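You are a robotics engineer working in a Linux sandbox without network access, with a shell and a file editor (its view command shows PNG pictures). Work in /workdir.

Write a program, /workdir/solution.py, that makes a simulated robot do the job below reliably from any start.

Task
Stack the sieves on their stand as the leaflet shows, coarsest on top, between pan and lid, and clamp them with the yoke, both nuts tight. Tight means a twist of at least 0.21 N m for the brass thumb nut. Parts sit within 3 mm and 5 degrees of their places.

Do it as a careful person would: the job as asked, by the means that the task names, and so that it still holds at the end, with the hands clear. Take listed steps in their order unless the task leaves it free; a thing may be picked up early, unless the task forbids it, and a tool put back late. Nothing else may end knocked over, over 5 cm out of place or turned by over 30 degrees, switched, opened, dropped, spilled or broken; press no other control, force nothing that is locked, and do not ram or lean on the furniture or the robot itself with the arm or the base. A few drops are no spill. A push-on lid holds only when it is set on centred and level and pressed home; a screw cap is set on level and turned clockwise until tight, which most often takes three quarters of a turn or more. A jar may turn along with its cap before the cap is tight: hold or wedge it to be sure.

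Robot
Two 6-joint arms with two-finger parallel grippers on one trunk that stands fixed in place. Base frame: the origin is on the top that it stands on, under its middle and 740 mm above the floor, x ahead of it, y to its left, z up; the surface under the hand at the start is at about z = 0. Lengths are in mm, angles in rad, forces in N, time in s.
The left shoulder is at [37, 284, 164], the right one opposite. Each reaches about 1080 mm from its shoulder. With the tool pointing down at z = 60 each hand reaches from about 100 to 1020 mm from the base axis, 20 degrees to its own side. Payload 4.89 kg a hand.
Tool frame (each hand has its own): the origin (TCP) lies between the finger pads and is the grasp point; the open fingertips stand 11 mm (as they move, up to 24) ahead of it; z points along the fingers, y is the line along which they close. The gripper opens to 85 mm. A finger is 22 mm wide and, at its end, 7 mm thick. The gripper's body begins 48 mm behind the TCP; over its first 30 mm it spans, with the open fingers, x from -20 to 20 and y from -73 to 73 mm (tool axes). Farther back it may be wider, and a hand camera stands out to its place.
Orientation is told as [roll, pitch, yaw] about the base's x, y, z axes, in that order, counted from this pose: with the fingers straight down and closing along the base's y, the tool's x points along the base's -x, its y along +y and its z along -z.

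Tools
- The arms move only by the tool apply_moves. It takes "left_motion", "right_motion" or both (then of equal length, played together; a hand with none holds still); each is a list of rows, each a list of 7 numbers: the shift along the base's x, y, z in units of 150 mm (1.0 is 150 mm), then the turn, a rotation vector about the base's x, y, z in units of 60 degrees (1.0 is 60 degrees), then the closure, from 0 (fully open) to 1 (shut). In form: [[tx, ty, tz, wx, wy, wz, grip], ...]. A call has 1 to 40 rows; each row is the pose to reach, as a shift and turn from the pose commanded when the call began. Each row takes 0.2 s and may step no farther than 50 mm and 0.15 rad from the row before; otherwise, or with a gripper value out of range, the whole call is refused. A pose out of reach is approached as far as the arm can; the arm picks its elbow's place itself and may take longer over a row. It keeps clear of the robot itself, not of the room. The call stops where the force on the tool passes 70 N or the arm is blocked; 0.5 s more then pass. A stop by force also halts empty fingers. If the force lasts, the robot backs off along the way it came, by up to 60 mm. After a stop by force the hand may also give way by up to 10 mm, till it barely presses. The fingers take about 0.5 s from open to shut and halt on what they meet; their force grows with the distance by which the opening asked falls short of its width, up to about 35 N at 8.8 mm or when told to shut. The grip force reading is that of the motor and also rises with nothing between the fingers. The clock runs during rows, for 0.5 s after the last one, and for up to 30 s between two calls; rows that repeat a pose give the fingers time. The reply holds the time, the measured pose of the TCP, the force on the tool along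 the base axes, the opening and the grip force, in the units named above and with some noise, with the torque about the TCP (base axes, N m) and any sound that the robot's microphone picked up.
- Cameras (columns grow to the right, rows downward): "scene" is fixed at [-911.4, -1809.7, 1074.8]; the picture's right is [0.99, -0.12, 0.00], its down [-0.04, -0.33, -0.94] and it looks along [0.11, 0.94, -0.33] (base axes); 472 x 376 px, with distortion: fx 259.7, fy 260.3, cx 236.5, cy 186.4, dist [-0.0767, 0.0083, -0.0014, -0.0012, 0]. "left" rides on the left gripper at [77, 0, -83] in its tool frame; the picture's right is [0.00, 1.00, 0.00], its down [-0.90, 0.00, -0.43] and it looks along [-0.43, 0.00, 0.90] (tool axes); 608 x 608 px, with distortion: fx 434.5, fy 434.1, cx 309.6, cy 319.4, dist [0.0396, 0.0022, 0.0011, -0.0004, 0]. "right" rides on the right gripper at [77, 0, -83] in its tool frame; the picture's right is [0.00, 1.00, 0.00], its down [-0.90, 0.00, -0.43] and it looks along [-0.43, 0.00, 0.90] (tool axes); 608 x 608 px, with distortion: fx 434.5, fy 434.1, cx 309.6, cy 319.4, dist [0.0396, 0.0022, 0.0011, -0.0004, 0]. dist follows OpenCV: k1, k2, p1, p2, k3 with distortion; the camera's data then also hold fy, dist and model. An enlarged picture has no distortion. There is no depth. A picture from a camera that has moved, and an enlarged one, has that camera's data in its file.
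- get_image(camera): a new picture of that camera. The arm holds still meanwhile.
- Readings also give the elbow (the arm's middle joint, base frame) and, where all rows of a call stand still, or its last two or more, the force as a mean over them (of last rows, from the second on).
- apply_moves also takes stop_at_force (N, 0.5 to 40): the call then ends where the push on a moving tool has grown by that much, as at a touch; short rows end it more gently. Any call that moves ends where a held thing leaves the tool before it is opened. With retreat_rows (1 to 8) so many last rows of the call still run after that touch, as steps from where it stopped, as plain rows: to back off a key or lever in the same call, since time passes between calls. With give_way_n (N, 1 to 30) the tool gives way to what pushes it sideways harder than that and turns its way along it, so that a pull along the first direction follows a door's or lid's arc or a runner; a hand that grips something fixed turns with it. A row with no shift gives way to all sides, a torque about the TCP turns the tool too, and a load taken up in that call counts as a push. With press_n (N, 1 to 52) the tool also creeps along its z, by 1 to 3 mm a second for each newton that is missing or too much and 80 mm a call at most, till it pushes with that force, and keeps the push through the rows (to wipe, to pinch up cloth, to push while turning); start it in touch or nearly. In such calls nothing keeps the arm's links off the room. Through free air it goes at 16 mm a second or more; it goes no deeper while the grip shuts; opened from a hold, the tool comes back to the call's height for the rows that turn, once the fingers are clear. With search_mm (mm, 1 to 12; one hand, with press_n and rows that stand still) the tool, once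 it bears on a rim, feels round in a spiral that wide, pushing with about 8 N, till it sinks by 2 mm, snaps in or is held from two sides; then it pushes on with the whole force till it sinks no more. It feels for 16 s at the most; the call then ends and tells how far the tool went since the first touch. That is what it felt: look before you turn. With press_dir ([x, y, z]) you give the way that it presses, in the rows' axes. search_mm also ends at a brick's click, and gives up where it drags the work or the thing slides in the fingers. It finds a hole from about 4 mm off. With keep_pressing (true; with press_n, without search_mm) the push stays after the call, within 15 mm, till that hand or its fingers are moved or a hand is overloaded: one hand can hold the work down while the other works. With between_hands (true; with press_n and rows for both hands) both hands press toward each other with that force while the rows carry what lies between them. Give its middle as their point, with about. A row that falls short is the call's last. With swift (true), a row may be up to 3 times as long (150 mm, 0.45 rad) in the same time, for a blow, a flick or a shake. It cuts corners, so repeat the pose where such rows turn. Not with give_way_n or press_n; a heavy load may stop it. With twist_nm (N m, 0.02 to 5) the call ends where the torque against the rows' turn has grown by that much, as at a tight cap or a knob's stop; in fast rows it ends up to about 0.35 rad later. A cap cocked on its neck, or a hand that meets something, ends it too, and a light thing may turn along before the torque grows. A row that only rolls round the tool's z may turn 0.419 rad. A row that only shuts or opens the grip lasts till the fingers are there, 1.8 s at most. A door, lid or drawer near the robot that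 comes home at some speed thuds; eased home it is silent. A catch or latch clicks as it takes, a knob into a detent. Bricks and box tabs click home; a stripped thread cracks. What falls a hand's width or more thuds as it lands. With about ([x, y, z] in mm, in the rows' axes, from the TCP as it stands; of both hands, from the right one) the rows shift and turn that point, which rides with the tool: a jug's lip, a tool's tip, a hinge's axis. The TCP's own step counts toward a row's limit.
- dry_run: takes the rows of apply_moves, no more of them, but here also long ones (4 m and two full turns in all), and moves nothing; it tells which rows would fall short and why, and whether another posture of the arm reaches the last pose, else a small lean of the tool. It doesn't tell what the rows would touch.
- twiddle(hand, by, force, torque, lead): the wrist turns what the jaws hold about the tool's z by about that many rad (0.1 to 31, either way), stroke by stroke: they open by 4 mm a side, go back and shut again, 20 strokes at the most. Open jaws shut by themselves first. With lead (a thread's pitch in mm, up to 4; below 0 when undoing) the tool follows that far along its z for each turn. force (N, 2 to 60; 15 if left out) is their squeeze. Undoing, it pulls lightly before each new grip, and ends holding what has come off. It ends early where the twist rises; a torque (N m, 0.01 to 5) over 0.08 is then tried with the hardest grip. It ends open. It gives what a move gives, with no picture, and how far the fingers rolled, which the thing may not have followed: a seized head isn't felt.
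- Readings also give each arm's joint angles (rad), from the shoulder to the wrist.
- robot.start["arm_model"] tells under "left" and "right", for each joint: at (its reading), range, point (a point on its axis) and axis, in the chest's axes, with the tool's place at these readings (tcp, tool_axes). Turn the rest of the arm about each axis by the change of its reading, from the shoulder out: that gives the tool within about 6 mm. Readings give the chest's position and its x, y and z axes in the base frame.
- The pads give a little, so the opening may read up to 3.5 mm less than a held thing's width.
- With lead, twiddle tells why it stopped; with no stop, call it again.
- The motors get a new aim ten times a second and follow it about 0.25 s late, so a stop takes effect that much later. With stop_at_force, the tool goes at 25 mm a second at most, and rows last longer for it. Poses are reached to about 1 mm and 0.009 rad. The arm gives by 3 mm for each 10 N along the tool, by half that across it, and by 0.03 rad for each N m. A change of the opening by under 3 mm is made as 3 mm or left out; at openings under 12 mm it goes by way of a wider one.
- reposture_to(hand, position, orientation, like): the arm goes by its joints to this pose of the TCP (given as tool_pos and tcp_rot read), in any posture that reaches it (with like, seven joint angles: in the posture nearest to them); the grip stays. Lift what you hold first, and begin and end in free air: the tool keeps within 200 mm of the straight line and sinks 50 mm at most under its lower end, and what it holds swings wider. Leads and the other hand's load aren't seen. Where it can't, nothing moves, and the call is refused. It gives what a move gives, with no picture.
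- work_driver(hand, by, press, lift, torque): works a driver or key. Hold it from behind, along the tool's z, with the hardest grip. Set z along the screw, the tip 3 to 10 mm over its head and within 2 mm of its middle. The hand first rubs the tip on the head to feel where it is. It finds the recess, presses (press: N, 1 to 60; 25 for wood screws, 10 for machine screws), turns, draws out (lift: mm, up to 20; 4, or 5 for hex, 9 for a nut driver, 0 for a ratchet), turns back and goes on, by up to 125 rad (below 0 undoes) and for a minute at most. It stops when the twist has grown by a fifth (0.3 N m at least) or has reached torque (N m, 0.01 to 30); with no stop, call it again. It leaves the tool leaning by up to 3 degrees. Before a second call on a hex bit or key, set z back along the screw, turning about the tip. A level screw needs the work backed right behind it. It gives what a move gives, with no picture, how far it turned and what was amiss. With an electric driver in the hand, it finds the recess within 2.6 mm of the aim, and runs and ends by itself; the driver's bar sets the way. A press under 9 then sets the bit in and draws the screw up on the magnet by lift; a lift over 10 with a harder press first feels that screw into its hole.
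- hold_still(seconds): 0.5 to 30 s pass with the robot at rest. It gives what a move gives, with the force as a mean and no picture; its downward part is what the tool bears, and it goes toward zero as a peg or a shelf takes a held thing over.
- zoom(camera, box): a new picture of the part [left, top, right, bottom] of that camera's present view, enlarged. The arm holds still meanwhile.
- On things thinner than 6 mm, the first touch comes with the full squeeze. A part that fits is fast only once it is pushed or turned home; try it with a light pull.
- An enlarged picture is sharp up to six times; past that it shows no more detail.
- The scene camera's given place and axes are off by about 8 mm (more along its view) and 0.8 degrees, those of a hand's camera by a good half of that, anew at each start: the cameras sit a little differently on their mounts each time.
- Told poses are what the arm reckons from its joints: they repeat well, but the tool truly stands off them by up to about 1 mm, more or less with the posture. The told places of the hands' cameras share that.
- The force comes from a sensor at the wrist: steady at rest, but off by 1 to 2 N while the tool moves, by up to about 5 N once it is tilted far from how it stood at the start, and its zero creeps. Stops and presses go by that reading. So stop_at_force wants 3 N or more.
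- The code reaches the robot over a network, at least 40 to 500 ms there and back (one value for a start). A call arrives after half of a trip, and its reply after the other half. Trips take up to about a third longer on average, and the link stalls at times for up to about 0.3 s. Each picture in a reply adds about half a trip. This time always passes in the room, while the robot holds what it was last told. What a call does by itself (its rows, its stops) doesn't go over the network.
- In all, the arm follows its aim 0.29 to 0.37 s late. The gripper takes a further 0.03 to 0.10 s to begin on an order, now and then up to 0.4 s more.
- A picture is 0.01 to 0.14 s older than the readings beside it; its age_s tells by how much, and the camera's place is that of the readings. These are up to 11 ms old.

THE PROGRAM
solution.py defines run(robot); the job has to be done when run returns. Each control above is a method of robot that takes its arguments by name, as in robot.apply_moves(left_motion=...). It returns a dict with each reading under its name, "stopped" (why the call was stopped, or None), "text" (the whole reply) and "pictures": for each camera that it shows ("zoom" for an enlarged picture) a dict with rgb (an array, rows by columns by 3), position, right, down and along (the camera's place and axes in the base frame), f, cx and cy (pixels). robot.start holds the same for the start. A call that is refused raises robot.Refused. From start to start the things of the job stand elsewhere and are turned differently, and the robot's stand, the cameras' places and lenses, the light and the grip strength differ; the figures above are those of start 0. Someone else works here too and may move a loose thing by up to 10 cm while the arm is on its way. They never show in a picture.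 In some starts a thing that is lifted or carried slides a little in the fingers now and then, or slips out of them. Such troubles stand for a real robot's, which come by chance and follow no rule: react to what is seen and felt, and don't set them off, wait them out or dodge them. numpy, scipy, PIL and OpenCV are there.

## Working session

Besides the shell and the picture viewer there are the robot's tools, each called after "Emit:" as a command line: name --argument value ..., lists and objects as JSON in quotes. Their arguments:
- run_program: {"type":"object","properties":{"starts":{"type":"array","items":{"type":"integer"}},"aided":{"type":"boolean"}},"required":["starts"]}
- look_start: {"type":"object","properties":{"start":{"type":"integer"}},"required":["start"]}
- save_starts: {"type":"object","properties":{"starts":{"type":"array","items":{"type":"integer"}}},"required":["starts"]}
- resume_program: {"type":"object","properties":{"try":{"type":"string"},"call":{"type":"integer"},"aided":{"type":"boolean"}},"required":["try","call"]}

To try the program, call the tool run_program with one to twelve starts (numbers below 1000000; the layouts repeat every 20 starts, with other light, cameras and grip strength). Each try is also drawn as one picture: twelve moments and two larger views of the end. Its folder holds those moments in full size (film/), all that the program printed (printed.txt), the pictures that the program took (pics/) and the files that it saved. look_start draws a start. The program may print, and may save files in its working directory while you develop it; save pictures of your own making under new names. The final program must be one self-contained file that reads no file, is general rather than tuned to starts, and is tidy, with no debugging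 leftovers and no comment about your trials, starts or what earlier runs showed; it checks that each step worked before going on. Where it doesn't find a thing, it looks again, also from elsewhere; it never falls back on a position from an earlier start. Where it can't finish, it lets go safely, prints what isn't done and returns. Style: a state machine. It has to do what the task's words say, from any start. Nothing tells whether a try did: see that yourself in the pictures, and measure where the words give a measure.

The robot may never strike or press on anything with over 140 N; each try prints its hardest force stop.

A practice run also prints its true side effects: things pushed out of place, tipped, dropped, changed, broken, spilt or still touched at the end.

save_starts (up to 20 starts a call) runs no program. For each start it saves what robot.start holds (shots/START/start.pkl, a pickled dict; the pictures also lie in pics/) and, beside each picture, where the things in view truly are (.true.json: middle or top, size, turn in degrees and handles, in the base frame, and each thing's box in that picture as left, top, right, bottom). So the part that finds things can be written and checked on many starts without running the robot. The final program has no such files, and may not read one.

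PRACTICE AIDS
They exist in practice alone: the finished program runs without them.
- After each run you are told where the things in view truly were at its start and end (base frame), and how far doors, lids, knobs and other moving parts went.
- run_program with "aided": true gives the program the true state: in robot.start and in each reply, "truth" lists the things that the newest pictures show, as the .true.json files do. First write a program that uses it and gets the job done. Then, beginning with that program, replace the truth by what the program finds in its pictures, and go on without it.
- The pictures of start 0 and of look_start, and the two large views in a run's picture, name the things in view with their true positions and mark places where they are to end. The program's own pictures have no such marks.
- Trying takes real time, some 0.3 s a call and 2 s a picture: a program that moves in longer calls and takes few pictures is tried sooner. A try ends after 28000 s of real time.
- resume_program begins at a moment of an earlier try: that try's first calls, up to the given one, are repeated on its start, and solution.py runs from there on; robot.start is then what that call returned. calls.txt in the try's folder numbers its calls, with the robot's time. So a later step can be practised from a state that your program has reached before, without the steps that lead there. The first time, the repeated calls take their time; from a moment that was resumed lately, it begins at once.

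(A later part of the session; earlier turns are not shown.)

View /workdir/pics/m.png

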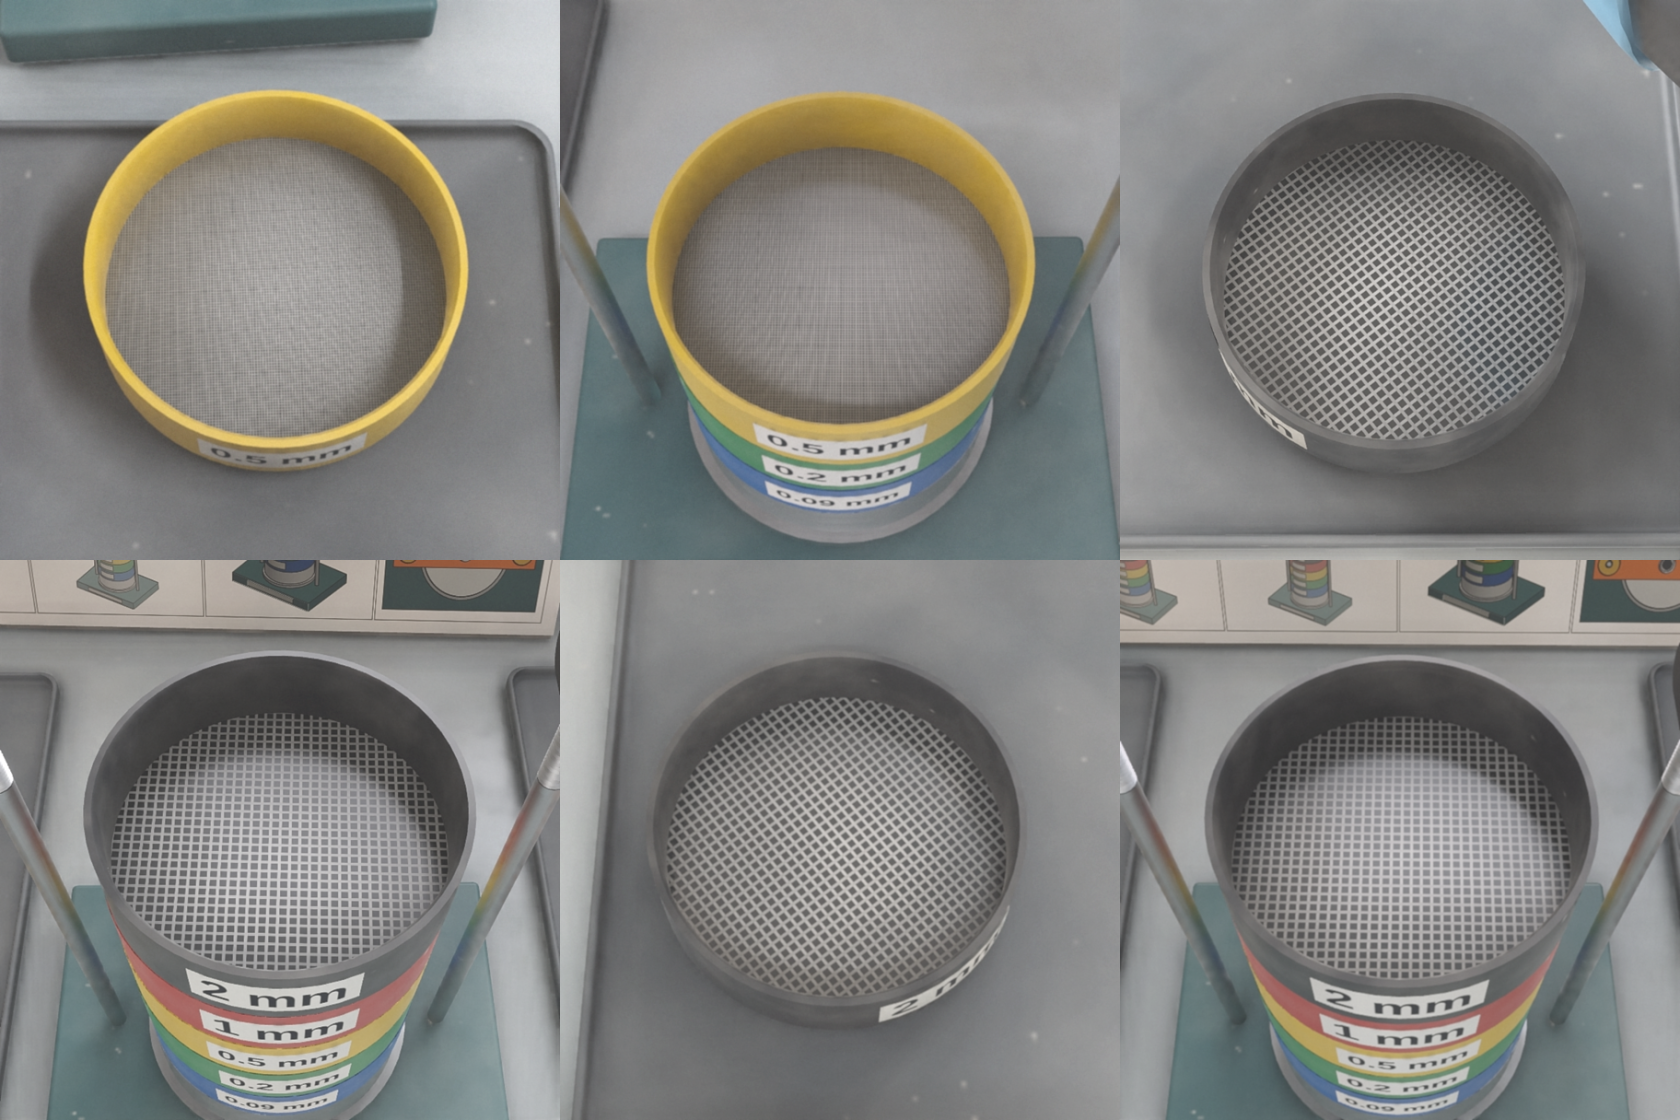

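```bash
cd /workdir && wc -l src/*.py && cat src/a_geom.py src/b_view.py
```

```text
  107 src/a_geom.py
   82 src/b_view.py
  161 src/c_fit.py
  178 src/d_parts.py
  139 src/e_sight.py
  234 src/f_hand.py
  506 src/g_job.py
 1407 total
"""Stacks the pan, the sieves and the lid on the sieve stand and clamps them with the yoke and its two nuts.

Lengths are in mm and angles in rad. A part's own frame has its origin in the middle of its underside, z up;
x points at a sieve's label, along the yoke, and out of the stand's front.
"""
from dataclasses import dataclass
from operator import itemgetter

import cv2
import numpy as np
from scipy.ndimage import gaussian_filter1d
from scipy.optimize import least_squares
from scipy.spatial.transform import Rotation

rad = np.radians
UP = np.array([0.0, 0.0, 1.0])


# ---------------------------------------------------------------- geometry

def turn(vector):
    return cv2.Rodrigues(np.asarray(vector, float))[0]


def rotvec(matrix):
    return Rotation.from_matrix(matrix).as_rotvec()


def wrap(angle):
    return (angle + np.pi) % (2 * np.pi) - np.pi


def heading(angle):
    return np.array([np.cos(angle), np.sin(angle), 0.0])


def apart(a, b):
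    """The distance between points as seen from above."""
    return np.linalg.norm((a - b)[..., :2], axis=-1)


def ring_points(radius, z, count=24):
    return np.array([radius * heading(a) + z * UP for a in np.linspace(0, 2 * np.pi, count, endpoint=False)])


class Pose:
    """A place p and axes R (as columns)."""

    def __init__(self, p=(0, 0, 0), R=None):
        self.p = np.array(p, float)
        self.R = np.eye(3) if R is None else R

    @staticmethod
    def level(p, yaw=0.0):
        return Pose(p, turn(yaw * UP))

    def __matmul__(self, other):
        return Pose(self(other.p), self.R @ other.R)

    def __call__(self, points):
        return np.asarray(points) @ self.R.T + self.p

    def inverse(self):
        return Pose(-self.p @ self.R, self.R.T)

    def shifted(self, by):
        return Pose(self.p + by, self.R)

    def nudged(self, step):
        """Shifted by step[:3] and turned about its origin by step[3:], both along its own axes."""
        return self @ Pose(step[:3], turn(step[3:]))

    @property
    def yaw(self):
        return np.arctan2(self.R[1, 0] - self.R[0, 1], self.R[0, 0] + self.R[1, 1])

    @property
    def tilt(self):
        return np.arccos(np.clip(self.R[2, 2], -1, 1))


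def angle_between(a, b):
    """How far one pose is turned from the other."""
    return np.arccos(np.clip((np.trace(a.R.T @ b.R) - 1) / 2, -1, 1))


FINGERS_DOWN = np.diag([-1.0, 1.0, -1.0])


def fingertip(width):
    """How far the fingertips stand ahead of the TCP at this opening."""
    return 11 + 57.15 * (np.sqrt(1 - (width / 114.3 - 0.1028) ** 2) - 0.767)


def finger_boxes(width):
    """Boxes (low corner, high corner; tool frame) round both fingers and their links."""
    tip, half = fingertip(width), width / 2
    one = [((-11, half, tip - 10), (11, half + 8, tip)),
           ((-11, half, tip - 40), (11, half + 16, tip - 10)),
           ((-20, half, tip - 72), (20, half + 24, tip - 38)),
           ((-20, half, -78), (20, min(half + 62, 75), tip - 52))]
    other = [((lo[0], -hi[1], lo[2]), (hi[0], -lo[1], hi[2])) for lo, hi in one]
    return np.array(one + other, float)


def corners(box):
    return np.array([[x, y, z] for x in box[:, 0] for y in box[:, 1] for z in box[:, 2]])


# ---------------------------------------------------------------- pictures

class View:
    """One picture of a hand camera: undistorted, white-balanced, and with the camera's mount error allowed for."""

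    def __init__(self, picture, tool, width, mount):
        self.focal = picture["f"]
        self.lens = np.array([[self.focal, 0, picture["cx"]], [0, picture.get("fy", self.focal), picture["cy"]], [0, 0, 1]])
        rgb = picture["rgb"].astype(np.float32) + 1
        light = rgb.mean(2, keepdims=True)
        self.image = rgb / (np.median((rgb / light)[::4, ::4].reshape(-1, 3), 0) * np.median(light))
        self.clear = np.zeros(rgb.shape[:2], np.uint8)
        self.clear[4:-4, 4:-4] = 1
        if "dist" in picture:
            maps = cv2.initUndistortRectifyMap(self.lens, np.array(picture["dist"], float), None, self.lens,
                                               self.clear.shape[::-1], cv2.CV_32FC1)
            self.image = cv2.remap(self.image, *maps, cv2.INTER_CUBIC, borderMode=cv2.BORDER_REPLICATE)
            self.clear &= cv2.remap(self.clear, *maps, cv2.INTER_NEAREST)
        u, _, vt = np.linalg.svd(np.array([picture["right"], picture["down"], picture["along"]], float).T)
        self.told = Pose(picture["position"], u @ vt)
        self.camera = self.told.nudged(mount)
        self.filtered = {}
        for box in finger_boxes(width):
            self.hide(tool(corners(box)))

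    def project(self, points):
        matrix = self.camera.R @ self.lens.T
        rays = points.reshape(-1, 3) @ matrix - self.camera.p @ matrix
        return (rays[:, :2] / np.maximum(rays[:, 2:], 5.0)).reshape(points.shape[:-1] + (2,))

    def within(self, points):
        """Which of these points fall inside the picture."""
        pixels = self.project(points)
        return ((pixels > 0) & (pixels < self.clear.shape[::-1])).all(-1)

    def hide(self, points):
        """Leaves what lies behind the convex hull of these points out of all measurements."""
        hull = cv2.convexHull(np.clip(self.project(points), -20000, 20000).astype(np.int32))
        cv2.fillConvexPoly(self.clear, hull, 0)
        cv2.polylines(self.clear, [hull], True, 0, 8)
        self.filtered = {}

    def mesh(self, radius):
        """How much the picture looks like a mesh with openings of up to this radius in pixels, from 0 to 1."""
        def morph(image, kind, size):
            return cv2.morphologyEx(image, kind, cv2.getStructuringElement(cv2.MORPH_ELLIPSE, (2 * size + 1,) * 2))

        grey = cv2.GaussianBlur(np.log(np.maximum(self.image.mean(2), 0.02)), (0, 0), max(0.5, radius / 8))
        wires = morph(grey, cv2.MORPH_CLOSE, radius)
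        ripple = morph(wires - morph(grey, cv2.MORPH_OPEN, radius), cv2.MORPH_OPEN, 2 * radius)
        return np.minimum(ripple / 0.15, 1)

    def colours(self, points, blur=0.7, gap=0):
        """The colours at these points (grey of middle brightness is 1, 1, 1); NaN where they can't be seen.

        With a gap (mm), the red channel tells instead where there is a mesh with openings that wide.
        """
        radius = gap and max(1, round(gap / 2 / self.pixel_size(points.reshape(-1, 3)[0])))
        if (blur, radius) not in self.filtered:
            image = cv2.GaussianBlur(np.dstack([self.mesh(radius), self.image[..., 1:]]) if gap else self.image, (0, 0), blur)
            image[self.clear == 0] = np.nan
            self.filtered[blur, radius] = image
        count = points.size // 3
        pixels = np.zeros((count // 1024 + 1, 1024, 2), np.float32)
        pixels.reshape(-1, 2)[:count] = self.project(points.reshape(-1, 3))
        values = cv2.remap(self.filtered[blur, radius], pixels, None, cv2.INTER_LINEAR, borderMode=cv2.BORDER_REPLICATE)
        return values.reshape(-1, 3)[:count].reshape(points.shape)

    def shade(self, points, blur=0.7):
        """Hue (degrees), saturation and brightness of what is seen at these points; NaN if most are hidden."""
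        colours = self.colours(points, blur)
        colours = colours[np.isfinite(colours[:, 0])]
        if len(colours) < len(points) / 3:
            return np.nan, np.nan, np.nan
        colour = np.median(colours, 0)
        across = colour @ np.exp(1j * rad([0, 120, 240])) / 1.5
        return np.degrees(np.angle(across)), abs(across) / colour.mean(), colour.mean()

    def pixel_size(self, point):
        return np.linalg.norm(point - self.camera.p) / self.focal
```

```bash
cd /workdir && cat src/c_fit.py src/d_parts.py
```

```text
# ---------------------------------------------------------------- outlines and their fit to pictures

class Outline:
    """Samples of a thing's upright walls. A wall that faces the camera is bounded by its foot, any other by its top.

    A top or foot of NaN is no edge; a foot of None is the top again. tint weighs red, green and blue so that the sum
    rises from the background to the thing, and reverse tells how much an edge of the opposite sense still counts.
    gap is the width of the openings in a mesh that the outline borders on (see View.colours).
    """

    def __init__(self, rows):
        self.rows = rows
        self.xy, self.normal, self.top, self.foot = rows[:, :2], rows[:, 2:5], rows[:, 5], rows[:, 6]
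        self.tint, self.reverse, self.gap = rows[:, 7:10], rows[:, 10], rows[:, 11].max()

    def __add__(self, other):
        return Outline(np.vstack([self.rows, other.rows]))

    @staticmethod
    def walls(xy, normal, top, foot, tint, reverse=0.0, gap=0.0):
        rest = [0, top, top if foot is None else foot, *tint, reverse, gap]
        return Outline(np.hstack([xy, normal, np.tile(rest, (len(xy), 1))]))

    @staticmethod
    def circle(radius, *edge, at=(0, 0), count=72, **kind):
        """A negative radius makes a bore."""
        out = ring_points(1, 0, count)[:, :2]
        return Outline.walls(at + abs(radius) * out, np.sign(radius) * out, *edge, **kind)

    @staticmethod
    def rectangle(size, *edge):
        xy, normal = [], []
        for out in np.array([[1, 0], [-1, 0], [0, 1], [0, -1]]):
            side = np.abs(out[::-1])
            length = side @ size - 8
            for along in np.linspace(-length / 2, length / 2, int(length / 4) + 2):
                xy.append(out * size / 2 + along * side)
                normal.append(out)
        return Outline.walls(np.array(xy), np.array(normal), *edge)

    def edge(self, eye):
        """The boundary as seen from eye, and which samples have one; in the thing's frame, for one eye or many."""
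        facing = eye[..., :2] @ self.normal[:, :2].T > (self.xy * self.normal[:, :2]).sum(1)
        z = np.where(facing, self.foot, self.top)
        points = np.concatenate([np.broadcast_to(self.xy, z.shape + (2,)), np.nan_to_num(z)[..., None]], -1)
        return points, np.isfinite(z)


def scan(view, outline, R, places, step):
    """How well the outline, turned by R, agrees with the picture at each of these places (1 at best)."""
    scores = []
    out = outline.normal @ R.T * step * 0.7
    pixel = view.pixel_size(places.mean(0))
    filters = max(0.7, round(0.7 * step / pixel) / 2), outline.gap
    for chunk in np.array_split(places, len(places) // 500 + 1):
        points, valid = outline.edge((view.camera.p - chunk) @ R)
        points = (points.reshape(-1, 3) @ R.T).reshape(points.shape) + chunk[:, None]
        rise = np.einsum("pnc,nc->pn", view.colours(points - out, *filters) - view.colours(points + out, *filters), outline.tint)
        seen = valid & np.isfinite(rise)
        vote = np.tanh(np.nan_to_num(rise) / 2)
        vote = np.where(vote < 0, vote * (0.5 - 2 * outline.reverse), vote) * seen
        scores.append(vote.sum(1) / np.maximum(seen.sum(1), 0.45 * valid.sum(1) + 1))
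    return np.concatenate(scores)


def grid(centre, reach, step):
    xs, ys = (np.arange(-(r // step), r // step + 1) * step for r in np.broadcast_to(reach, 2))
    return centre + np.stack(np.meshgrid(xs, ys, [0.0]), -1).reshape(-1, 3)


def best_places(view, outline, places, step, count):
    """The best few of these places for a round outline, each well apart from the others."""
    places = places[view.within(places)]
    if len(places):
        scores = scan(view, Outline(outline.rows[::3]), np.eye(3), places, step)
        for _ in range(count):
            if scores.max() > 0.15:
                best = places[scores.argmax()]
                yield best
                scores[np.linalg.norm(places - best, axis=1) < 6 * step] = 0


def best_yaw(view, outline, place):
    yaws = rad(np.arange(90, 270, 4))
    return max(yaws, key=lambda yaw: scan(view, outline, turn(yaw * UP), place[None], 5)[0])


def match_edges(view, outline, pose, reach):
    """Looks for the edge within reach of each sample.

    Returns the samples (thing's frame), the pixels found for them, the edge's normals in the picture,
    and how many samples were in sight.
    """
    points, valid = outline.edge(pose.inverse()(view.camera.p))
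    pixel = view.pixel_size(pose(points.mean(0)))
    step = max(pixel / 3, reach / 20)
    offsets = np.arange(-round(reach / step) - 5, round(reach / step) + 6) * step
    along = np.cross(UP, outline.normal)
    lines = points + offsets[:, None, None] * outline.normal
    colours = np.mean([view.colours(pose(lines + k * pixel * along), gap=outline.gap) for k in (-1, 0, 1)], 0)
    rise = ((colours[:-4] - colours[4:]) * outline.tint).sum(-1)
    rise = np.maximum(rise, -outline.reverse * rise)
    offsets = offsets[2:-2]
    seen = valid & np.isfinite(rise[len(rise) // 2])
    rise = gaussian_filter1d(rise, 1.0, axis=0, radius=2)
    peaks = (rise[1:-1] >= rise[:-2]) & (rise[1:-1] > rise[2:]) & (rise[1:-1] > 0.3)
    merit = np.where(peaks, rise[1:-1], 0) * np.exp(-0.5 * (offsets[1:-1, None] / reach) ** 2)
    found = np.flatnonzero(seen & (merit.max(0) > 0))
    best = merit.argmax(0)[found] + 1
    before, peak, after = (rise[best + k, found] for k in (-1, 0, 1))
    offset = offsets[best] + step * 0.5 * (before - after) / np.minimum(before - 2 * peak + after, -1e-9)
    hits = points[found] + offset[:, None] * outline.normal[found]
    pixels = view.project(pose(hits))
    tangent = view.project(pose(hits + 0.2 * along[found])) - pixels
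    normals = np.stack([tangent[:, 1], -tangent[:, 0]], 1) / np.linalg.norm(tangent, axis=1)[:, None]
    return points[found], pixels, normals, seen.sum()


def fit(view, outline, pose, slack, reach, pivot=None):
    """Pulls the outline onto the picture's edges.

    slack is how far the pose may well be off along and about the axes of pivot (its own, if none is given).
    Returns the pose and the share of the samples in sight that lie on an edge.
    """
    pivot = pivot or pose
    spread = np.diag(slack)[:, np.flatnonzero(slack)]
    unit = np.eye(spread.shape[1])
    pixel = view.pixel_size(pose.p)

    def posed(x):
        return pivot.nudged(spread @ x) @ pivot.inverse() @ pose

    x = np.zeros(len(unit))
    for now in np.maximum([reach, reach / 2, reach / 4, 0], 1.5 * pixel):
        points, pixels, normals, in_sight = match_edges(view, outline, posed(x), now)
        if len(points) < 8:
            return pose, 0.0
        errors, *moved = (((view.project(posed(at)(points)) - pixels) * normals).sum(1) for at in (x, *(x + 0.01 * unit)))
        slopes = (np.array(moved) - errors).T / 0.01
        step = np.zeros(len(unit))
        for _ in range(6):
            weighted = slopes.T / (1 + ((errors + slopes @ step) * pixel / (0.35 * now)) ** 2)
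            step = -np.linalg.solve(weighted @ slopes + unit, weighted @ errors + x)
        x = x + step
    agreeing = (np.abs(errors + slopes @ step) < 0.6 + (0.15 + 0.05 * outline.gap) / pixel).sum()
    return posed(x), agreeing / max(in_sight, 0.3 * np.isfinite(outline.rows[:, 5:7]).mean(1).sum())


def best_of(view, outline, R, places, step):
    """The best score at any of these places, and that pose."""
    scores = scan(view, outline, R, places, step)
    return scores.max(), Pose(places[scores.argmax()], R)


def home_in(view, outline, pose, reach, step):
    """The pose shifted sideways, by up to reach, to where the outline agrees best with the picture."""
    for reach, step in ((reach, step), (1.7 * step, step / 3)):
        _, pose = best_of(view, outline, pose.R, grid(pose.p, reach, step), step)
    return pose


# ---------------------------------------------------------------- the things of the job

def tint(hue, gain):
    """Weights of red, green and blue that pick out this hue (degrees) from any grey."""
    return gain * np.cos(rad(hue - np.array([0, 120, 240]))) / 1.5


LIGHT = np.full(3, 5.0)
STEEL_ON_TEAL = np.array([12.0, 0.0, 0.0])

RIM, BORE, WALL_HEIGHT, PITCH = 53.0, 50.5, 35.0, 27.0
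LABEL_HALF_ANGLE = 25
BASE_SIZE, BASE_TOP, RING_TOP = np.array([139.4, 199.4]), 23.0, 28.4
ROD_SPAN, ROD_TOP, THREAD_PITCH = 72.0, 225.0, 1.25
RODS = np.array([[0, ROD_SPAN, 0], [0, -ROD_SPAN, 0]])

BASE = Outline.rectangle(BASE_SIZE, 21.0, 5.5, tint(183, 40))
RING = Outline.circle(57, RING_TOP, None, STEEL_ON_TEAL) + Outline.circle(-51, RING_TOP, None, STEEL_ON_TEAL)
ROD_FACE = Outline.circle(3, 0, None, 4 * LIGHT, 0.9, count=48)
ROD_TIP = ROD_FACE + Outline.circle(4, -1, None, 4 * LIGHT, 0.7, count=48)
ROD_ON_BASE = Outline.circle(4, -1, None, -tint(183, 30))


class Part:
    """A loose thing of the job; seat is its place in the stand's frame, pose where it was last seen."""

    labelled = False
    on_rods = False     # whether it is slipped over the rods
    agreement = 0.5     # share of its outline that has to show
    grain = 4.0         # step of the search for it
    rest = 4.0          # height of its underside on the tray
    entry = 8.0         # how far above its landing it begins to enter
    play = 9.0          # how far it can slide across the pads
    creep = 1.3         # how far it may seem to shift in a firm grip
    thread = 0.0        # how far above its seat it lands
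    spins = rad(np.arange(0, 360, 12))

    def __init__(self, name, hue, seat, outline):
        self.name, self.hue, self.seat, self.outline = name, hue, seat, outline
        self.mark = outline
        self.pose = None
        self.tries, self.grips_tried = 0, []
        self.on_thread = False

    def hull(self):
        return np.vstack([ring_points(self.radius, z, 32) for z in np.linspace(0, self.height, 4)])

    def has_colour(self, view, pose):
        hue, saturation, _ = view.shade(pose(self.skin))
        if self.hue is None:
            return saturation < 0.075
        return saturation > 0.07 and abs(wrap(rad(hue - self.hue))) < rad(14)

    def grips(self):
        """Poses of the tool in the part's frame, each with its cost."""
        for yaw, lean, cost in self.leans:
            R = turn(rad(yaw) * UP) @ FINGERS_DOWN @ turn([0, rad(lean), 0])
            tips = np.array([[x, 0, fingertip(self.width)] for x in (-11, 11)]) @ R.T
            pinch = R @ [-lean / 10, 0, 17]
            yield Pose(self.pinch - [pinch[0], pinch[1], tips[:, 2].min()], R), cost


class Dish(Part):
    """The pan or a sieve, pinched by its wall."""

    radius, height, top, width, opening = RIM, WALL_HEIGHT, WALL_HEIGHT, 4.0, 20.0
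    play, creep = 1.5, 3.5
    pinch = np.array([51.3, 0, 17.0])
    leans = [(yaw, lean, cost) for yaw in (90, -90) for lean, cost in ((0, 0), (15, 6))]
    skin = ring_points(51.8, WALL_HEIGHT - 1)

    def has_dark_rim(self, view, pose):
        return view.shade(pose(self.skin))[2] < 0.83 * view.shade(pose(ring_points(20, 10)), 3)[2]

    def has_coarse_mesh(self, view, pose):
        floor = pose(grid([0, 0, 10], 18, 3.3))
        ripple = np.abs(view.colours(floor).sum(1) / view.colours(floor, max(2, round(2 / view.pixel_size(pose.p)))).sum(1) - 1)
        return (ripple > 0.05).sum() > 0.4 * np.isfinite(ripple).sum()


class Pan(Dish):
    def __init__(self, seat):
        rim = Outline.circle(RIM, WALL_HEIGHT, None, LIGHT, 0.5) + Outline.circle(-BORE, WALL_HEIGHT, None, LIGHT, 0.5)
        super().__init__("pan", None, seat, rim)

    def has_colour(self, view, pose):
        bare_floor = view.shade(pose(ring_points(20, 10)))[1] < 0.06 and not self.has_coarse_mesh(view, pose)
        return super().has_colour(view, pose) and bare_floor and not self.has_dark_rim(view, pose)


class Sieve(Dish):
    labelled = True

    def __init__(self, name, hue, seat):
        super().__init__(name, hue, seat, Outline.circle(RIM, WALL_HEIGHT, 8.0, tint(hue, 18))
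                         + Outline.circle(-BORE, WALL_HEIGHT, 10.0, tint(hue, 18)))


class BlackSieve(Dish):
    labelled = True
    agreement = 0.3

    def __init__(self, seat):
        mesh = Outline.circle(-BORE, WALL_HEIGHT, 10.0, [-8, 0, 0], gap=3.0)
        sheen = sum((Outline.circle(r, np.nan, WALL_HEIGHT, [0, 22, 22]) for r in (RIM, -BORE)), mesh)
        super().__init__("black sieve", None, seat, sheen)
        self.mark = Outline(sheen.rows[72:]) + Outline.circle(-44, 22, 12, -2 * LIGHT)

    def has_colour(self, view, pose):
        if view.pixel_size(pose.p) < 0.8:
            return super().has_colour(view, pose) and self.has_coarse_mesh(view, pose)
        wall, mesh = view.colours(pose(self.skin)).sum(1), view.colours(pose(ring_points(24, 16)), 3).sum(1)
        dark_all_round = (wall < 0.92 * mesh).sum() > 0.75 * np.isfinite(wall + mesh).sum()
        return super().has_colour(view, pose) and self.has_dark_rim(view, pose) and dark_all_round


class Lid(Part):
    radius, height, top, width, opening = RIM, 37.0, 11.0, 18.0, 43.0
    agreement = 0.62
    pinch = np.array([0, 0, 15.5])
    leans = [(0, 0, 0), (0, 15, 6)]
    skin = ring_points(40, 11)

    def __init__(self, seat):
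        super().__init__("lid", None, seat, Outline.circle(52.6, 11, None, LIGHT, 0.6) + Outline.circle(9, 35, 11, -LIGHT, count=36))

    def has_colour(self, view, pose):
        dark_knob = view.shade(pose(ring_points(4, 37)))[2] < 0.85 * view.shade(pose(self.skin))[2]
        return super().has_colour(view, pose) and dark_knob

    def hull(self):
        return np.vstack([ring_points(RIM, 0, 32), ring_points(RIM, 11, 32), ring_points(9, 24, 8), ring_points(9, 37, 8)])


class Yoke(Part):
    radius, height, top, width, opening = 92.0, 12.0, 12.0, 36.0, 50.0
    on_rods = True
    rest, entry = 11.0, 29.0
    spins = [0, np.pi]
    pinch = np.array([0, 0, 1.2])
    leans = [(0, lean, abs(lean - 25) / 5) for lean in (0, 12, 25, 33, 40, 46)]
    skin = np.array([[x, y, 12.0] for x in (-85, -55, -35, -18, 18, 35, 55, 85) for y in (-11, 11)])

    def __init__(self, seat):
        orange = tint(24, 14)
        bore = Outline.circle(-10.3, 12, None, orange, count=32)
        holes = [Outline.circle(-4.55, 12, None, orange, at=(x, 0), count=32) for x in (-ROD_SPAN, ROD_SPAN)]
        super().__init__("yoke", 24, seat, sum(holes, bore + Outline.rectangle(np.array([180.0, 36.0]), 12, 0, orange)))
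        self.mark = bore

    def hull(self):
        return np.array([[x, y, z] for x in range(-90, 91, 10) for y in (-18, 18) for z in (0, 12)], float)


class Nut(Part):
    radius, height, top, width, opening = 14.0, 16.0, 16.0, 27.7, 43.0
    on_rods = True
    grain, entry, thread = 2.5, 9.7, 7.3
    pinch = np.array([0, 0, 7.5])
    leans = [(0, 0, 0), (0, 12, 6), (0, 22, 10), (0, 35, 16), (0, 50, 22)]
    skin = ring_points(8.7, 16)

    def __init__(self, name, seat):
        brass = tint(108, 30)       # tells brass from the orange yoke as well as from grey
        face = Outline.circle(13.0, 16, np.nan, brass, count=48) + Outline.circle(-4.33, 16, None, brass, count=32)
        super().__init__(name, 43, seat, face + Outline.circle(13.6, np.nan, 6.2, brass, count=48))


def make_parts():
    """The parts in the leaflet's order: the sieves go from 0.09 mm (blue) up to 2 mm (black), labels to the front."""
    levels = [Pose([0, 0, BASE_TOP + i * PITCH]) for i in range(7)]
    yoke = Pose.level(levels[6].p + 11 * UP, np.pi / 2)
    return [Pan(levels[0]), Sieve("blue sieve", 221, levels[1]), Sieve("green sieve", 127, levels[2]),
            Sieve("yellow sieve", 45, levels[3]), Sieve("red sieve", 2, levels[4]), BlackSieve(levels[5]),
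            Lid(levels[6]), Yoke(yoke),
            Nut("first nut", Pose(yoke.p + 12 * UP + RODS[0])), Nut("second nut", Pose(yoke.p + 12 * UP + RODS[1]))]
```

```bash
cd /workdir && cat src/e_sight.py src/f_hand.py
```

```text
# ---------------------------------------------------------------- finding things in pictures

WORK_AREA = np.array([370.0, 0.0, 0.0]), (260, 620)     # middle and reach of the table in front of the robot
score, share_of = itemgetter(0), itemgetter(1)


def sight_stand(view):
    """The stand with its ring in sight anywhere in the picture, or None."""
    for place in best_places(view, RING, grid(*WORK_AREA, 5), 5, 6):
        pose = sight_base(view, Pose.level(place, best_yaw(view, BASE, place)), 10)
        if pose:
            return pose
    return None


def sight_base(view, near, reach):
    """The stand by its teal base, within reach of near; or None."""
    pose, share = fit(view, BASE, home_in(view, BASE, near, reach, 3) if reach else near, [5, 5, 0, 0, 0, 0.1], 4)
    return pose if share > 0.4 else None


def sight_rod(view, mark, near, reach):
    """The middle of the rod's tip within reach of near, or None."""
    pose, share = fit(view, mark + ROD_FACE, home_in(view, mark, Pose(near), reach, 0.6), [1, 1, 0, 0, 0, 0], 0.3)
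    return pose.p if share > 0.3 else None


def likely_poses(view, part, places):
    """Rough poses, at these places, of things with the part's shape and colour."""
    for place in best_places(view, part.mark, places, part.grain, 8):
        pose = Pose.level(place, best_yaw(view, part.outline, place) if isinstance(part, Yoke) else 0.0)
        pose = home_in(view, part.outline, pose, 3 * part.grain, 2.5)
        if part.has_colour(view, pose):
            yield pose


def sight_part(view, part, near, reach):
    """The part within reach of the point near, or None."""
    found = [(0, None)]
    for rough in likely_poses(view, part, grid(near, reach, part.grain)):
        pose, share = measure(view, part, rough)
        if share > part.agreement and part.has_colour(view, pose):
            found.append((share, pose))
    return max(found, key=score)[1]


def measure(view, part, near):
    """The part's pose, taken as level unless it plainly isn't, and its share of agreeing samples."""
    spin = 0.1 * isinstance(part, Yoke)
    large = np.linalg.norm(near.p - view.camera.p) < 14 * part.radius
    level, level_share = fit(view, part.outline, Pose.level(near.p, near.yaw), [3, 3, 5 * large, 0, 0, spin], 2.5)
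    if not large or level_share > 0.85:
        return level, level_share
    top = Pose(part.top * UP)
    leans = [lean * heading(a) for lean in rad([7, 14, 22]) for a in rad(np.arange(0, 360, 45))]
    guesses = [best_of(view, part.outline, pose.R, grid(pose.p, 6, 3), 3)
               for pose in ((level @ top).nudged([0, 0, 0, *lean]) @ top.inverse() for lean in leans)]
    starts = [near] + [pose for _, pose in sorted(guesses, key=score)[-3:]]
    tilted, tilted_share = max((fit(view, part.outline, pose, [3, 3, 5, 0.1, 0.1, spin], 4) for pose in starts), key=share_of)
    if tilted.tilt > rad(2.5) and tilted_share > 1.2 * level_share:
        return tilted, tilted_share
    return level, level_share


def fit_sideways(view, part, near):
    return fit(view, part.outline, home_in(view, part.outline, near, 2, 1), [2, 2, 0, 0, 0, 0.02 * isinstance(part, Yoke)], 1.5)


def sight_held(view, part, tool, held):
    """The part's pose in the tool's frame, or None. It counts as still at held unless it has plainly slid or swung."""
    pads, expected = tool @ Pose([0, 0, 16]), tool @ held
    slides = np.array([[x, 0, z] for x in np.arange(-part.play, part.play + 1, 1.5) for z in np.arange(-4.5, 12.1, 1.5)])
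    guesses = []
    for swing in rad(np.arange(-15, 16, 5)):
        pose = pads.nudged([0, 0, 0, 0, swing, 0]) @ pads.inverse() @ expected
        value, pose = best_of(view, part.outline, pose.R, pose.p + slides @ tool.R.T, 1.8)
        guesses.append((value - 0.2 * abs(swing), pose))
    across, spin = min(part.play, 2), 0.02 * isinstance(part, Yoke)
    swung, swung_share = fit(view, part.outline, max(guesses, key=score)[1], [across, 0.5, 3, 0, 0.1, spin], 2.5, pads)
    slid, slid_share = fit(view, part.outline, Pose(swung.p, expected.R), [across, 0.5, 3, 0, 0, spin], 2, pads)
    still, still_share = fit_sideways(view, part, expected)
    plainly_swung = np.arccos(min(1, swung.R[:, 2] @ expected.R[:, 2])) > rad(1.5)
    share, pose = max((still_share * (1.4 if np.linalg.norm(still.p - expected.p) < part.creep else 0.8), still),
                      (slid_share, slid), (swung_share / 1.15 * plainly_swung, swung), key=score)
    return tool.inverse() @ pose if share > 0.6 * part.agreement else None


def sight_nut_height(view, nut, seat):
    """How far the nut on its rod stands above seat, or None."""
    heights = np.arange(-3, 18, 0.7)
    rough = heights[scan(view, nut.outline, np.eye(3), seat + heights[:, None] * UP, 1.2).argmax()]
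    pose, share = fit(view, nut.outline, Pose(seat + rough * UP), [0.05, 1, 2, 0, 0, 0], 1.5,
                      Pose.level(seat + rough * UP, np.arctan2(*(view.camera.p - seat)[1::-1])))
    return pose.p[2] - seat[2] if share > 0.35 else None


def sight_label(view, pose):
    """The sieve's pose with x turned to its label, or None if no end of the label shows."""
    wall = np.stack([ring_points(RIM + 0.2, z, 360) for z in np.linspace(17, 26, 7)])
    eye = pose.inverse()(view.camera.p)
    facing = (wall[0, :, :2] @ eye[:2] / RIM - RIM) / eye[2] > 0.1
    white = np.where(facing, view.colours(pose(wall)).min(-1).mean(0), np.nan)
    best, best_score = None, 0.3
    for middle in range(360):
        inside = white[(middle + np.arange(-LABEL_HALF_ANGLE, LABEL_HALF_ANGLE + 1)) % 360]
        steps = []
        for side in (-1, 1):
            end = middle + side * LABEL_HALF_ANGLE
            label, bare = (white[(end + way * side * np.arange(1, 4)) % 360].mean() for way in (-1, 1))
            if np.isfinite(label + bare) and np.isfinite(inside).sum() > 15:
                lift = min(label, 1.5 * np.nanmedian(inside) - 0.5 * bare) - bare
                steps.append(lift / bare + 0.1 * (label - bare))
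        if steps and min(steps) > 0.3 and sum(steps) > best_score:
            best, best_score = middle, sum(steps)
    return None if best is None else pose @ Pose.level([0, 0, 0], rad(best))


def solve_mount(sightings, stand):
    """The camera's mount error and the stand's pose that best explain sightings of known points of the stand.

    Each sighting is (told camera, the point as seen in the camera's frame, the point in the stand's frame, the weight
    of its distance). Also returns the largest miss.
    """
    slack = np.array([4, 4, 4, 0.006, 0.006, 0.006, 20, 20, 0.02])

    def misses(x):
        pose = Pose.level(stand.p + [x[6], x[7], 0], stand.yaw + x[8])
        rows = []
        for told, seen, point, weight in sightings:
            due = told.nudged(x[:6]).inverse()(pose(point))
            far, due_far = np.linalg.norm(seen), np.linalg.norm(due)
            rows.append([*(seen * due_far / far - due), weight * (far - due_far)])
        return np.ravel(rows), pose

    x = least_squares(lambda x: np.r_[misses(x * slack)[0] / 0.4, x], np.zeros(9), method="lm").x * slack
    miss, pose = misses(x)
    return x[:6], pose, np.abs(miss).max()


# ---------------------------------------------------------------- a hand

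SAFE_HEIGHT = 295.0     # with the TCP this high, the hand and its load pass over the rods
WIDE_OPEN = 85.0
WRIST_RANGE = rad(163)
BODY_BOXES = np.array([((-20, -75, -78), (20, 75, -48)),            # gripper body
                       ((40, -24, -142), (102, 24, -58)),           # camera
                       ((-62, -35, -142), (0, 35, -70)),            # block opposite the camera
                       ((-48, -48, -300), (48, 48, -78))], float)   # wrist


class Setback(Exception):
    """A step didn't work as meant."""


def upright(p, yaw):
    """The tool's pose at p with the fingers straight down."""
    return Pose(p, turn(yaw * UP) @ FINGERS_DOWN)


def yaw_and_lean(tool):
    attitude = Pose(R=tool.R @ FINGERS_DOWN)
    return attitude.yaw, rotvec(turn(-attitude.yaw * UP) @ attitude.R)


def raised(pose, height):
    return Pose([pose.p[0], pose.p[1], max(pose.p[2], height)], pose.R)


def clearance(tool, width, points):
    """The least gap between the hand and these points."""
    local = tool.inverse()(points[apart(points, tool.p) < 260])[:, None]
    boxes = np.vstack([finger_boxes(width), BODY_BOXES])
    gaps = np.maximum(np.maximum(boxes[:, 0] - local, local - boxes[:, 1]), 0)
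    return np.sqrt(np.min((gaps ** 2).sum(-1), initial=1e4))


class Hand:
    """One arm with its gripper and camera."""

    def __init__(self, robot, name):
        self.robot, self.name = robot, name
        self.base = np.array(robot.start["arm_model"][name]["point"][0], float) * [1, 1, 0]
        self.side = np.sign(self.base[1])
        self.opening = WIDE_OPEN
        self.mount = np.zeros(6)    # how the camera sits off its told place
        self.calibrated = False
        self.stand = None           # the stand's pose as this arm reckons it
        self.pose = self.width = self.stopped = None
        self.note(robot.start)
        first = self.view(robot.start["pictures"][name])
        self.eye = self.pose.inverse() @ first.told
        self.lens, self.picture_size = first.lens, len(first.image)

    def note(self, reply):
        turned = Rotation.from_euler("xyz", reply[self.name + "_tcp_rot"]).as_matrix()
        self.pose = Pose(reply[self.name + "_tool_pos"], turned @ FINGERS_DOWN)
        self.width = reply[self.name + "_width"]
        self.stopped = reply.get("stopped")
        return reply

    # ---- moving

    def bearing(self, tool):
        """The direction from the arm's base to the wrist, and their distance."""
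        x, y, _ = tool([0, 0, -242]) - self.base
        return np.arctan2(y, x), np.hypot(x, y)

    def wrist_turn(self, tool):
        return wrap(yaw_and_lean(tool)[0] - self.bearing(tool)[0])

    def rows(self, goals, step, turn_step):
        """Rows of apply_moves, less the grip, that lead through these poses without winding the wrist past its ends."""
        def unfold(tool):
            return np.r_[tool.p, self.bearing(tool)[0] + self.wrist_turn(tool), yaw_and_lean(tool)[1]]

        rows, here, last = [], unfold(self.pose), np.zeros(3)
        for there in map(unfold, goals):
            way = there - here
            angle = abs(way[3]) + np.linalg.norm(way[4:])
            count = int(max(np.linalg.norm(way[:3]) / step, angle / turn_step)) + 1
            for at in here + way * np.arange(1, count + 1)[:, None] / count:
                vector = rotvec(turn(at[3] * UP) @ turn(at[4:]) @ FINGERS_DOWN @ self.pose.R.T)
                long_way = vector * (1 - 2 * np.pi / max(np.linalg.norm(vector), 1e-6))
                last = min((vector, long_way), key=lambda v: np.linalg.norm(v - last))
                rows.append(np.r_[(at[:3] - self.pose.p) / 150, last / rad(60)])
            here = there
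        return rows

    def motion(self, rows):
        return {self.name + "_motion": [[*map(float, row), 1 - self.opening / WIDE_OPEN] for row in rows]}

    def can_reach(self, *goals):
        return "every row is in reach" in self.robot.dry_run(**self.motion(self.rows(goals, 400, 1.2)))["text"]

    def play(self, rows, **options):
        self.note(self.robot.apply_moves(**self.motion(rows), **options))

    def move(self, goal, step=40):
        """Goes to goal through free air."""
        for _ in range(3):
            rows = self.rows([goal], step, 0.14)
            self.play(rows[:40])
            if self.stopped:
                raise Setback(f"the move was {self.stopped}")
            if len(rows) <= 40:
                break
        if np.linalg.norm(self.pose.p - goal.p) > 8:
            raise Setback(f"the {self.name} hand fell short")

    def rise(self, step=40):
        if self.pose.p[2] < SAFE_HEIGHT - 10:
            self.move(raised(self.pose, SAFE_HEIGHT), step)

    def travel(self, goal, step=40):
        """Goes up, across and down to goal."""
        self.rise(step)
        self.move(raised(goal, SAFE_HEIGHT), step)
        if goal.p[2] < SAFE_HEIGHT:
            self.move(goal, step)

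    def settle(self, goal, tolerance):
        """Moves to goal, and corrects till it is there to within tolerance sideways."""
        for _ in range(6):
            self.move(goal, 20)
            if max(apart(self.pose.p, goal.p), 45 * angle_between(self.pose, goal)) < tolerance:
                break

    def lower(self, to, force, step=3.0):
        """Goes straight down to this height, or till it touches; tells whether it did."""
        depth = self.pose.p[2] - to
        count = int(np.clip(depth / step + 1, 1, 40))
        self.play([[0, 0, -depth * i / count / 150, 0, 0, 0] for i in range(1, count + 1)], stop_at_force=force)
        return bool(self.stopped)

    def feel_in(self):
        """Presses down and feels round till what the hand holds slips onto its rod."""
        self.play([np.zeros(6)], press_n=8, press_dir=[0, 0, -1], search_mm=4)

    def set_opening(self, opening):
        self.opening = opening
        self.play([np.zeros(6)])

    def screw(self, by, torque):
        """Turns the nut between the fingers on; tells how far they rolled and whether the torque was reached."""
        reply = self.note(self.robot.twiddle(hand=self.name, by=float(by), force=20, torque=torque, lead=THREAD_PITCH))
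        return abs(float(reply["fingers rolled"])), "rose to the torque" in (self.stopped or "")

    def park(self):
        goal = upright(self.base + [340, 60 * self.side, 380], 0)
        if np.linalg.norm(self.pose.p - goal.p) > 20:
            self.travel(goal)

    # ---- looking

    def camera(self, tool):
        return tool @ self.eye.nudged(self.mount)

    def view(self, picture):
        return View(picture, self.pose, self.width, self.mount)

    def look(self):
        return self.view(self.robot.get_image(camera=self.name)["pictures"][self.name])

    def zoom(self, point, radius):
        """An enlarged picture of what lies within radius of point."""
        ray = self.lens @ self.camera(self.pose).inverse()(point)
        half = int(np.clip(1.15 * radius * self.lens[0, 0] / ray[2], 50, self.picture_size / 2 - 1))
        u, v = np.clip(ray[:2] / ray[2], half, self.picture_size - half - 1).astype(int).tolist()
        reply = self.robot.zoom(camera=self.name, box=[u - half, v - half, u + half, v + half])
        return self.view(reply["pictures"]["zoom"])

    def close_up(self, part, place):
        return self.zoom(place + part.height / 2 * UP, part.radius + 18)

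    def camera_over(self, point, yaw, height):
        """The upright pose, with the TCP at this height, that puts the camera straight over point."""
        offset = self.camera(upright([0, 0, 0], yaw)).p
        return upright([point[0] - offset[0], point[1] - offset[1], height], yaw)

    def face(self, point, side, distance):
        """Brings the camera over point, that far toward side, or as nearly so as the arm can; tells whether it could."""
        self.opening = WIDE_OPEN
        for near, swing, skew in ((1, 0, 0), (1, 0.4, 0), (1, -0.4, 0), (1, 0, 0.45), (1, 0, -0.45),
                                  (0.5, 0, 0), (0.2, 1.2, 0), (0.2, -1.2, 0)):
            eye = point + near * distance * heading(side + swing)
            goal = self.camera_over(eye, side + swing + skew + np.pi, SAFE_HEIGHT)
            if abs(self.wrist_turn(goal)) < WRIST_RANGE and self.can_reach(raised(self.pose, SAFE_HEIGHT), goal):
                self.travel(goal)
                return True
        return False


# ---------------------------------------------------------------- choosing a grip

@dataclass
class Plan:
    """How a hand takes a part and where it puts it.

    grip is the tool's pose in the part's frame turned by pick; that frame ends up at its goal turned by place.
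    The goal is the part's seat, or else a spare pose on a tray.
    """

    cost: float
    hand: Hand
    grip: Pose
    pick: Pose
    place: Pose
    spare: Pose


def pose_cost(hand, tool, width, obstacles, leaflet):
    """How awkward this pose of the tool is; infinite if the hand doesn't fit there."""
    gap, wrist = clearance(tool, width, obstacles), abs(hand.wrist_turn(tool))
    lowest = min(tool(corners(box))[:, 2].min() for box in BODY_BOXES)
    if gap < 1.5 or wrist > WRIST_RANGE or lowest < 15:
        return np.inf
    cramped = max(0, min(262, 725 - 1.7 * tool([0, 0, -242])[2]) - hand.bearing(tool)[1])
    return 60 / (min(gap, 25) + 2) + 0.7 * wrist ** 2 + cramped / 2 + max(0, 15 - clearance(tool, width, leaflet))


def plans(hand, part, spare, obstacles, leaflet):
    """The ways for this hand to bring the part to its seat, or to the spare pose if one is given."""
    spins = [Pose.level([0, 0, 0], spin) for spin in part.spins]
    for grip, grip_cost in part.grips():
        picks, places = ([pose_cost(hand, pose @ spin @ grip, part.opening, obstacles, leaflet) for spin in spins]
                         for pose in (part.pose, spare or hand.stand @ part.seat))
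        for i, spin in enumerate(spins):
            j = i if part.labelled else int(np.argmin(places))
            tried = sum(max(0, 10 - 12 * angle_between(part.pose @ spin @ grip, old)) for old in part.grips_tried)
            if grip_cost + picks[i] + places[j] < 55:
                yield Plan(grip_cost + picks[i] + places[j] + tried, hand, grip, spin, spins[j], spare)
```

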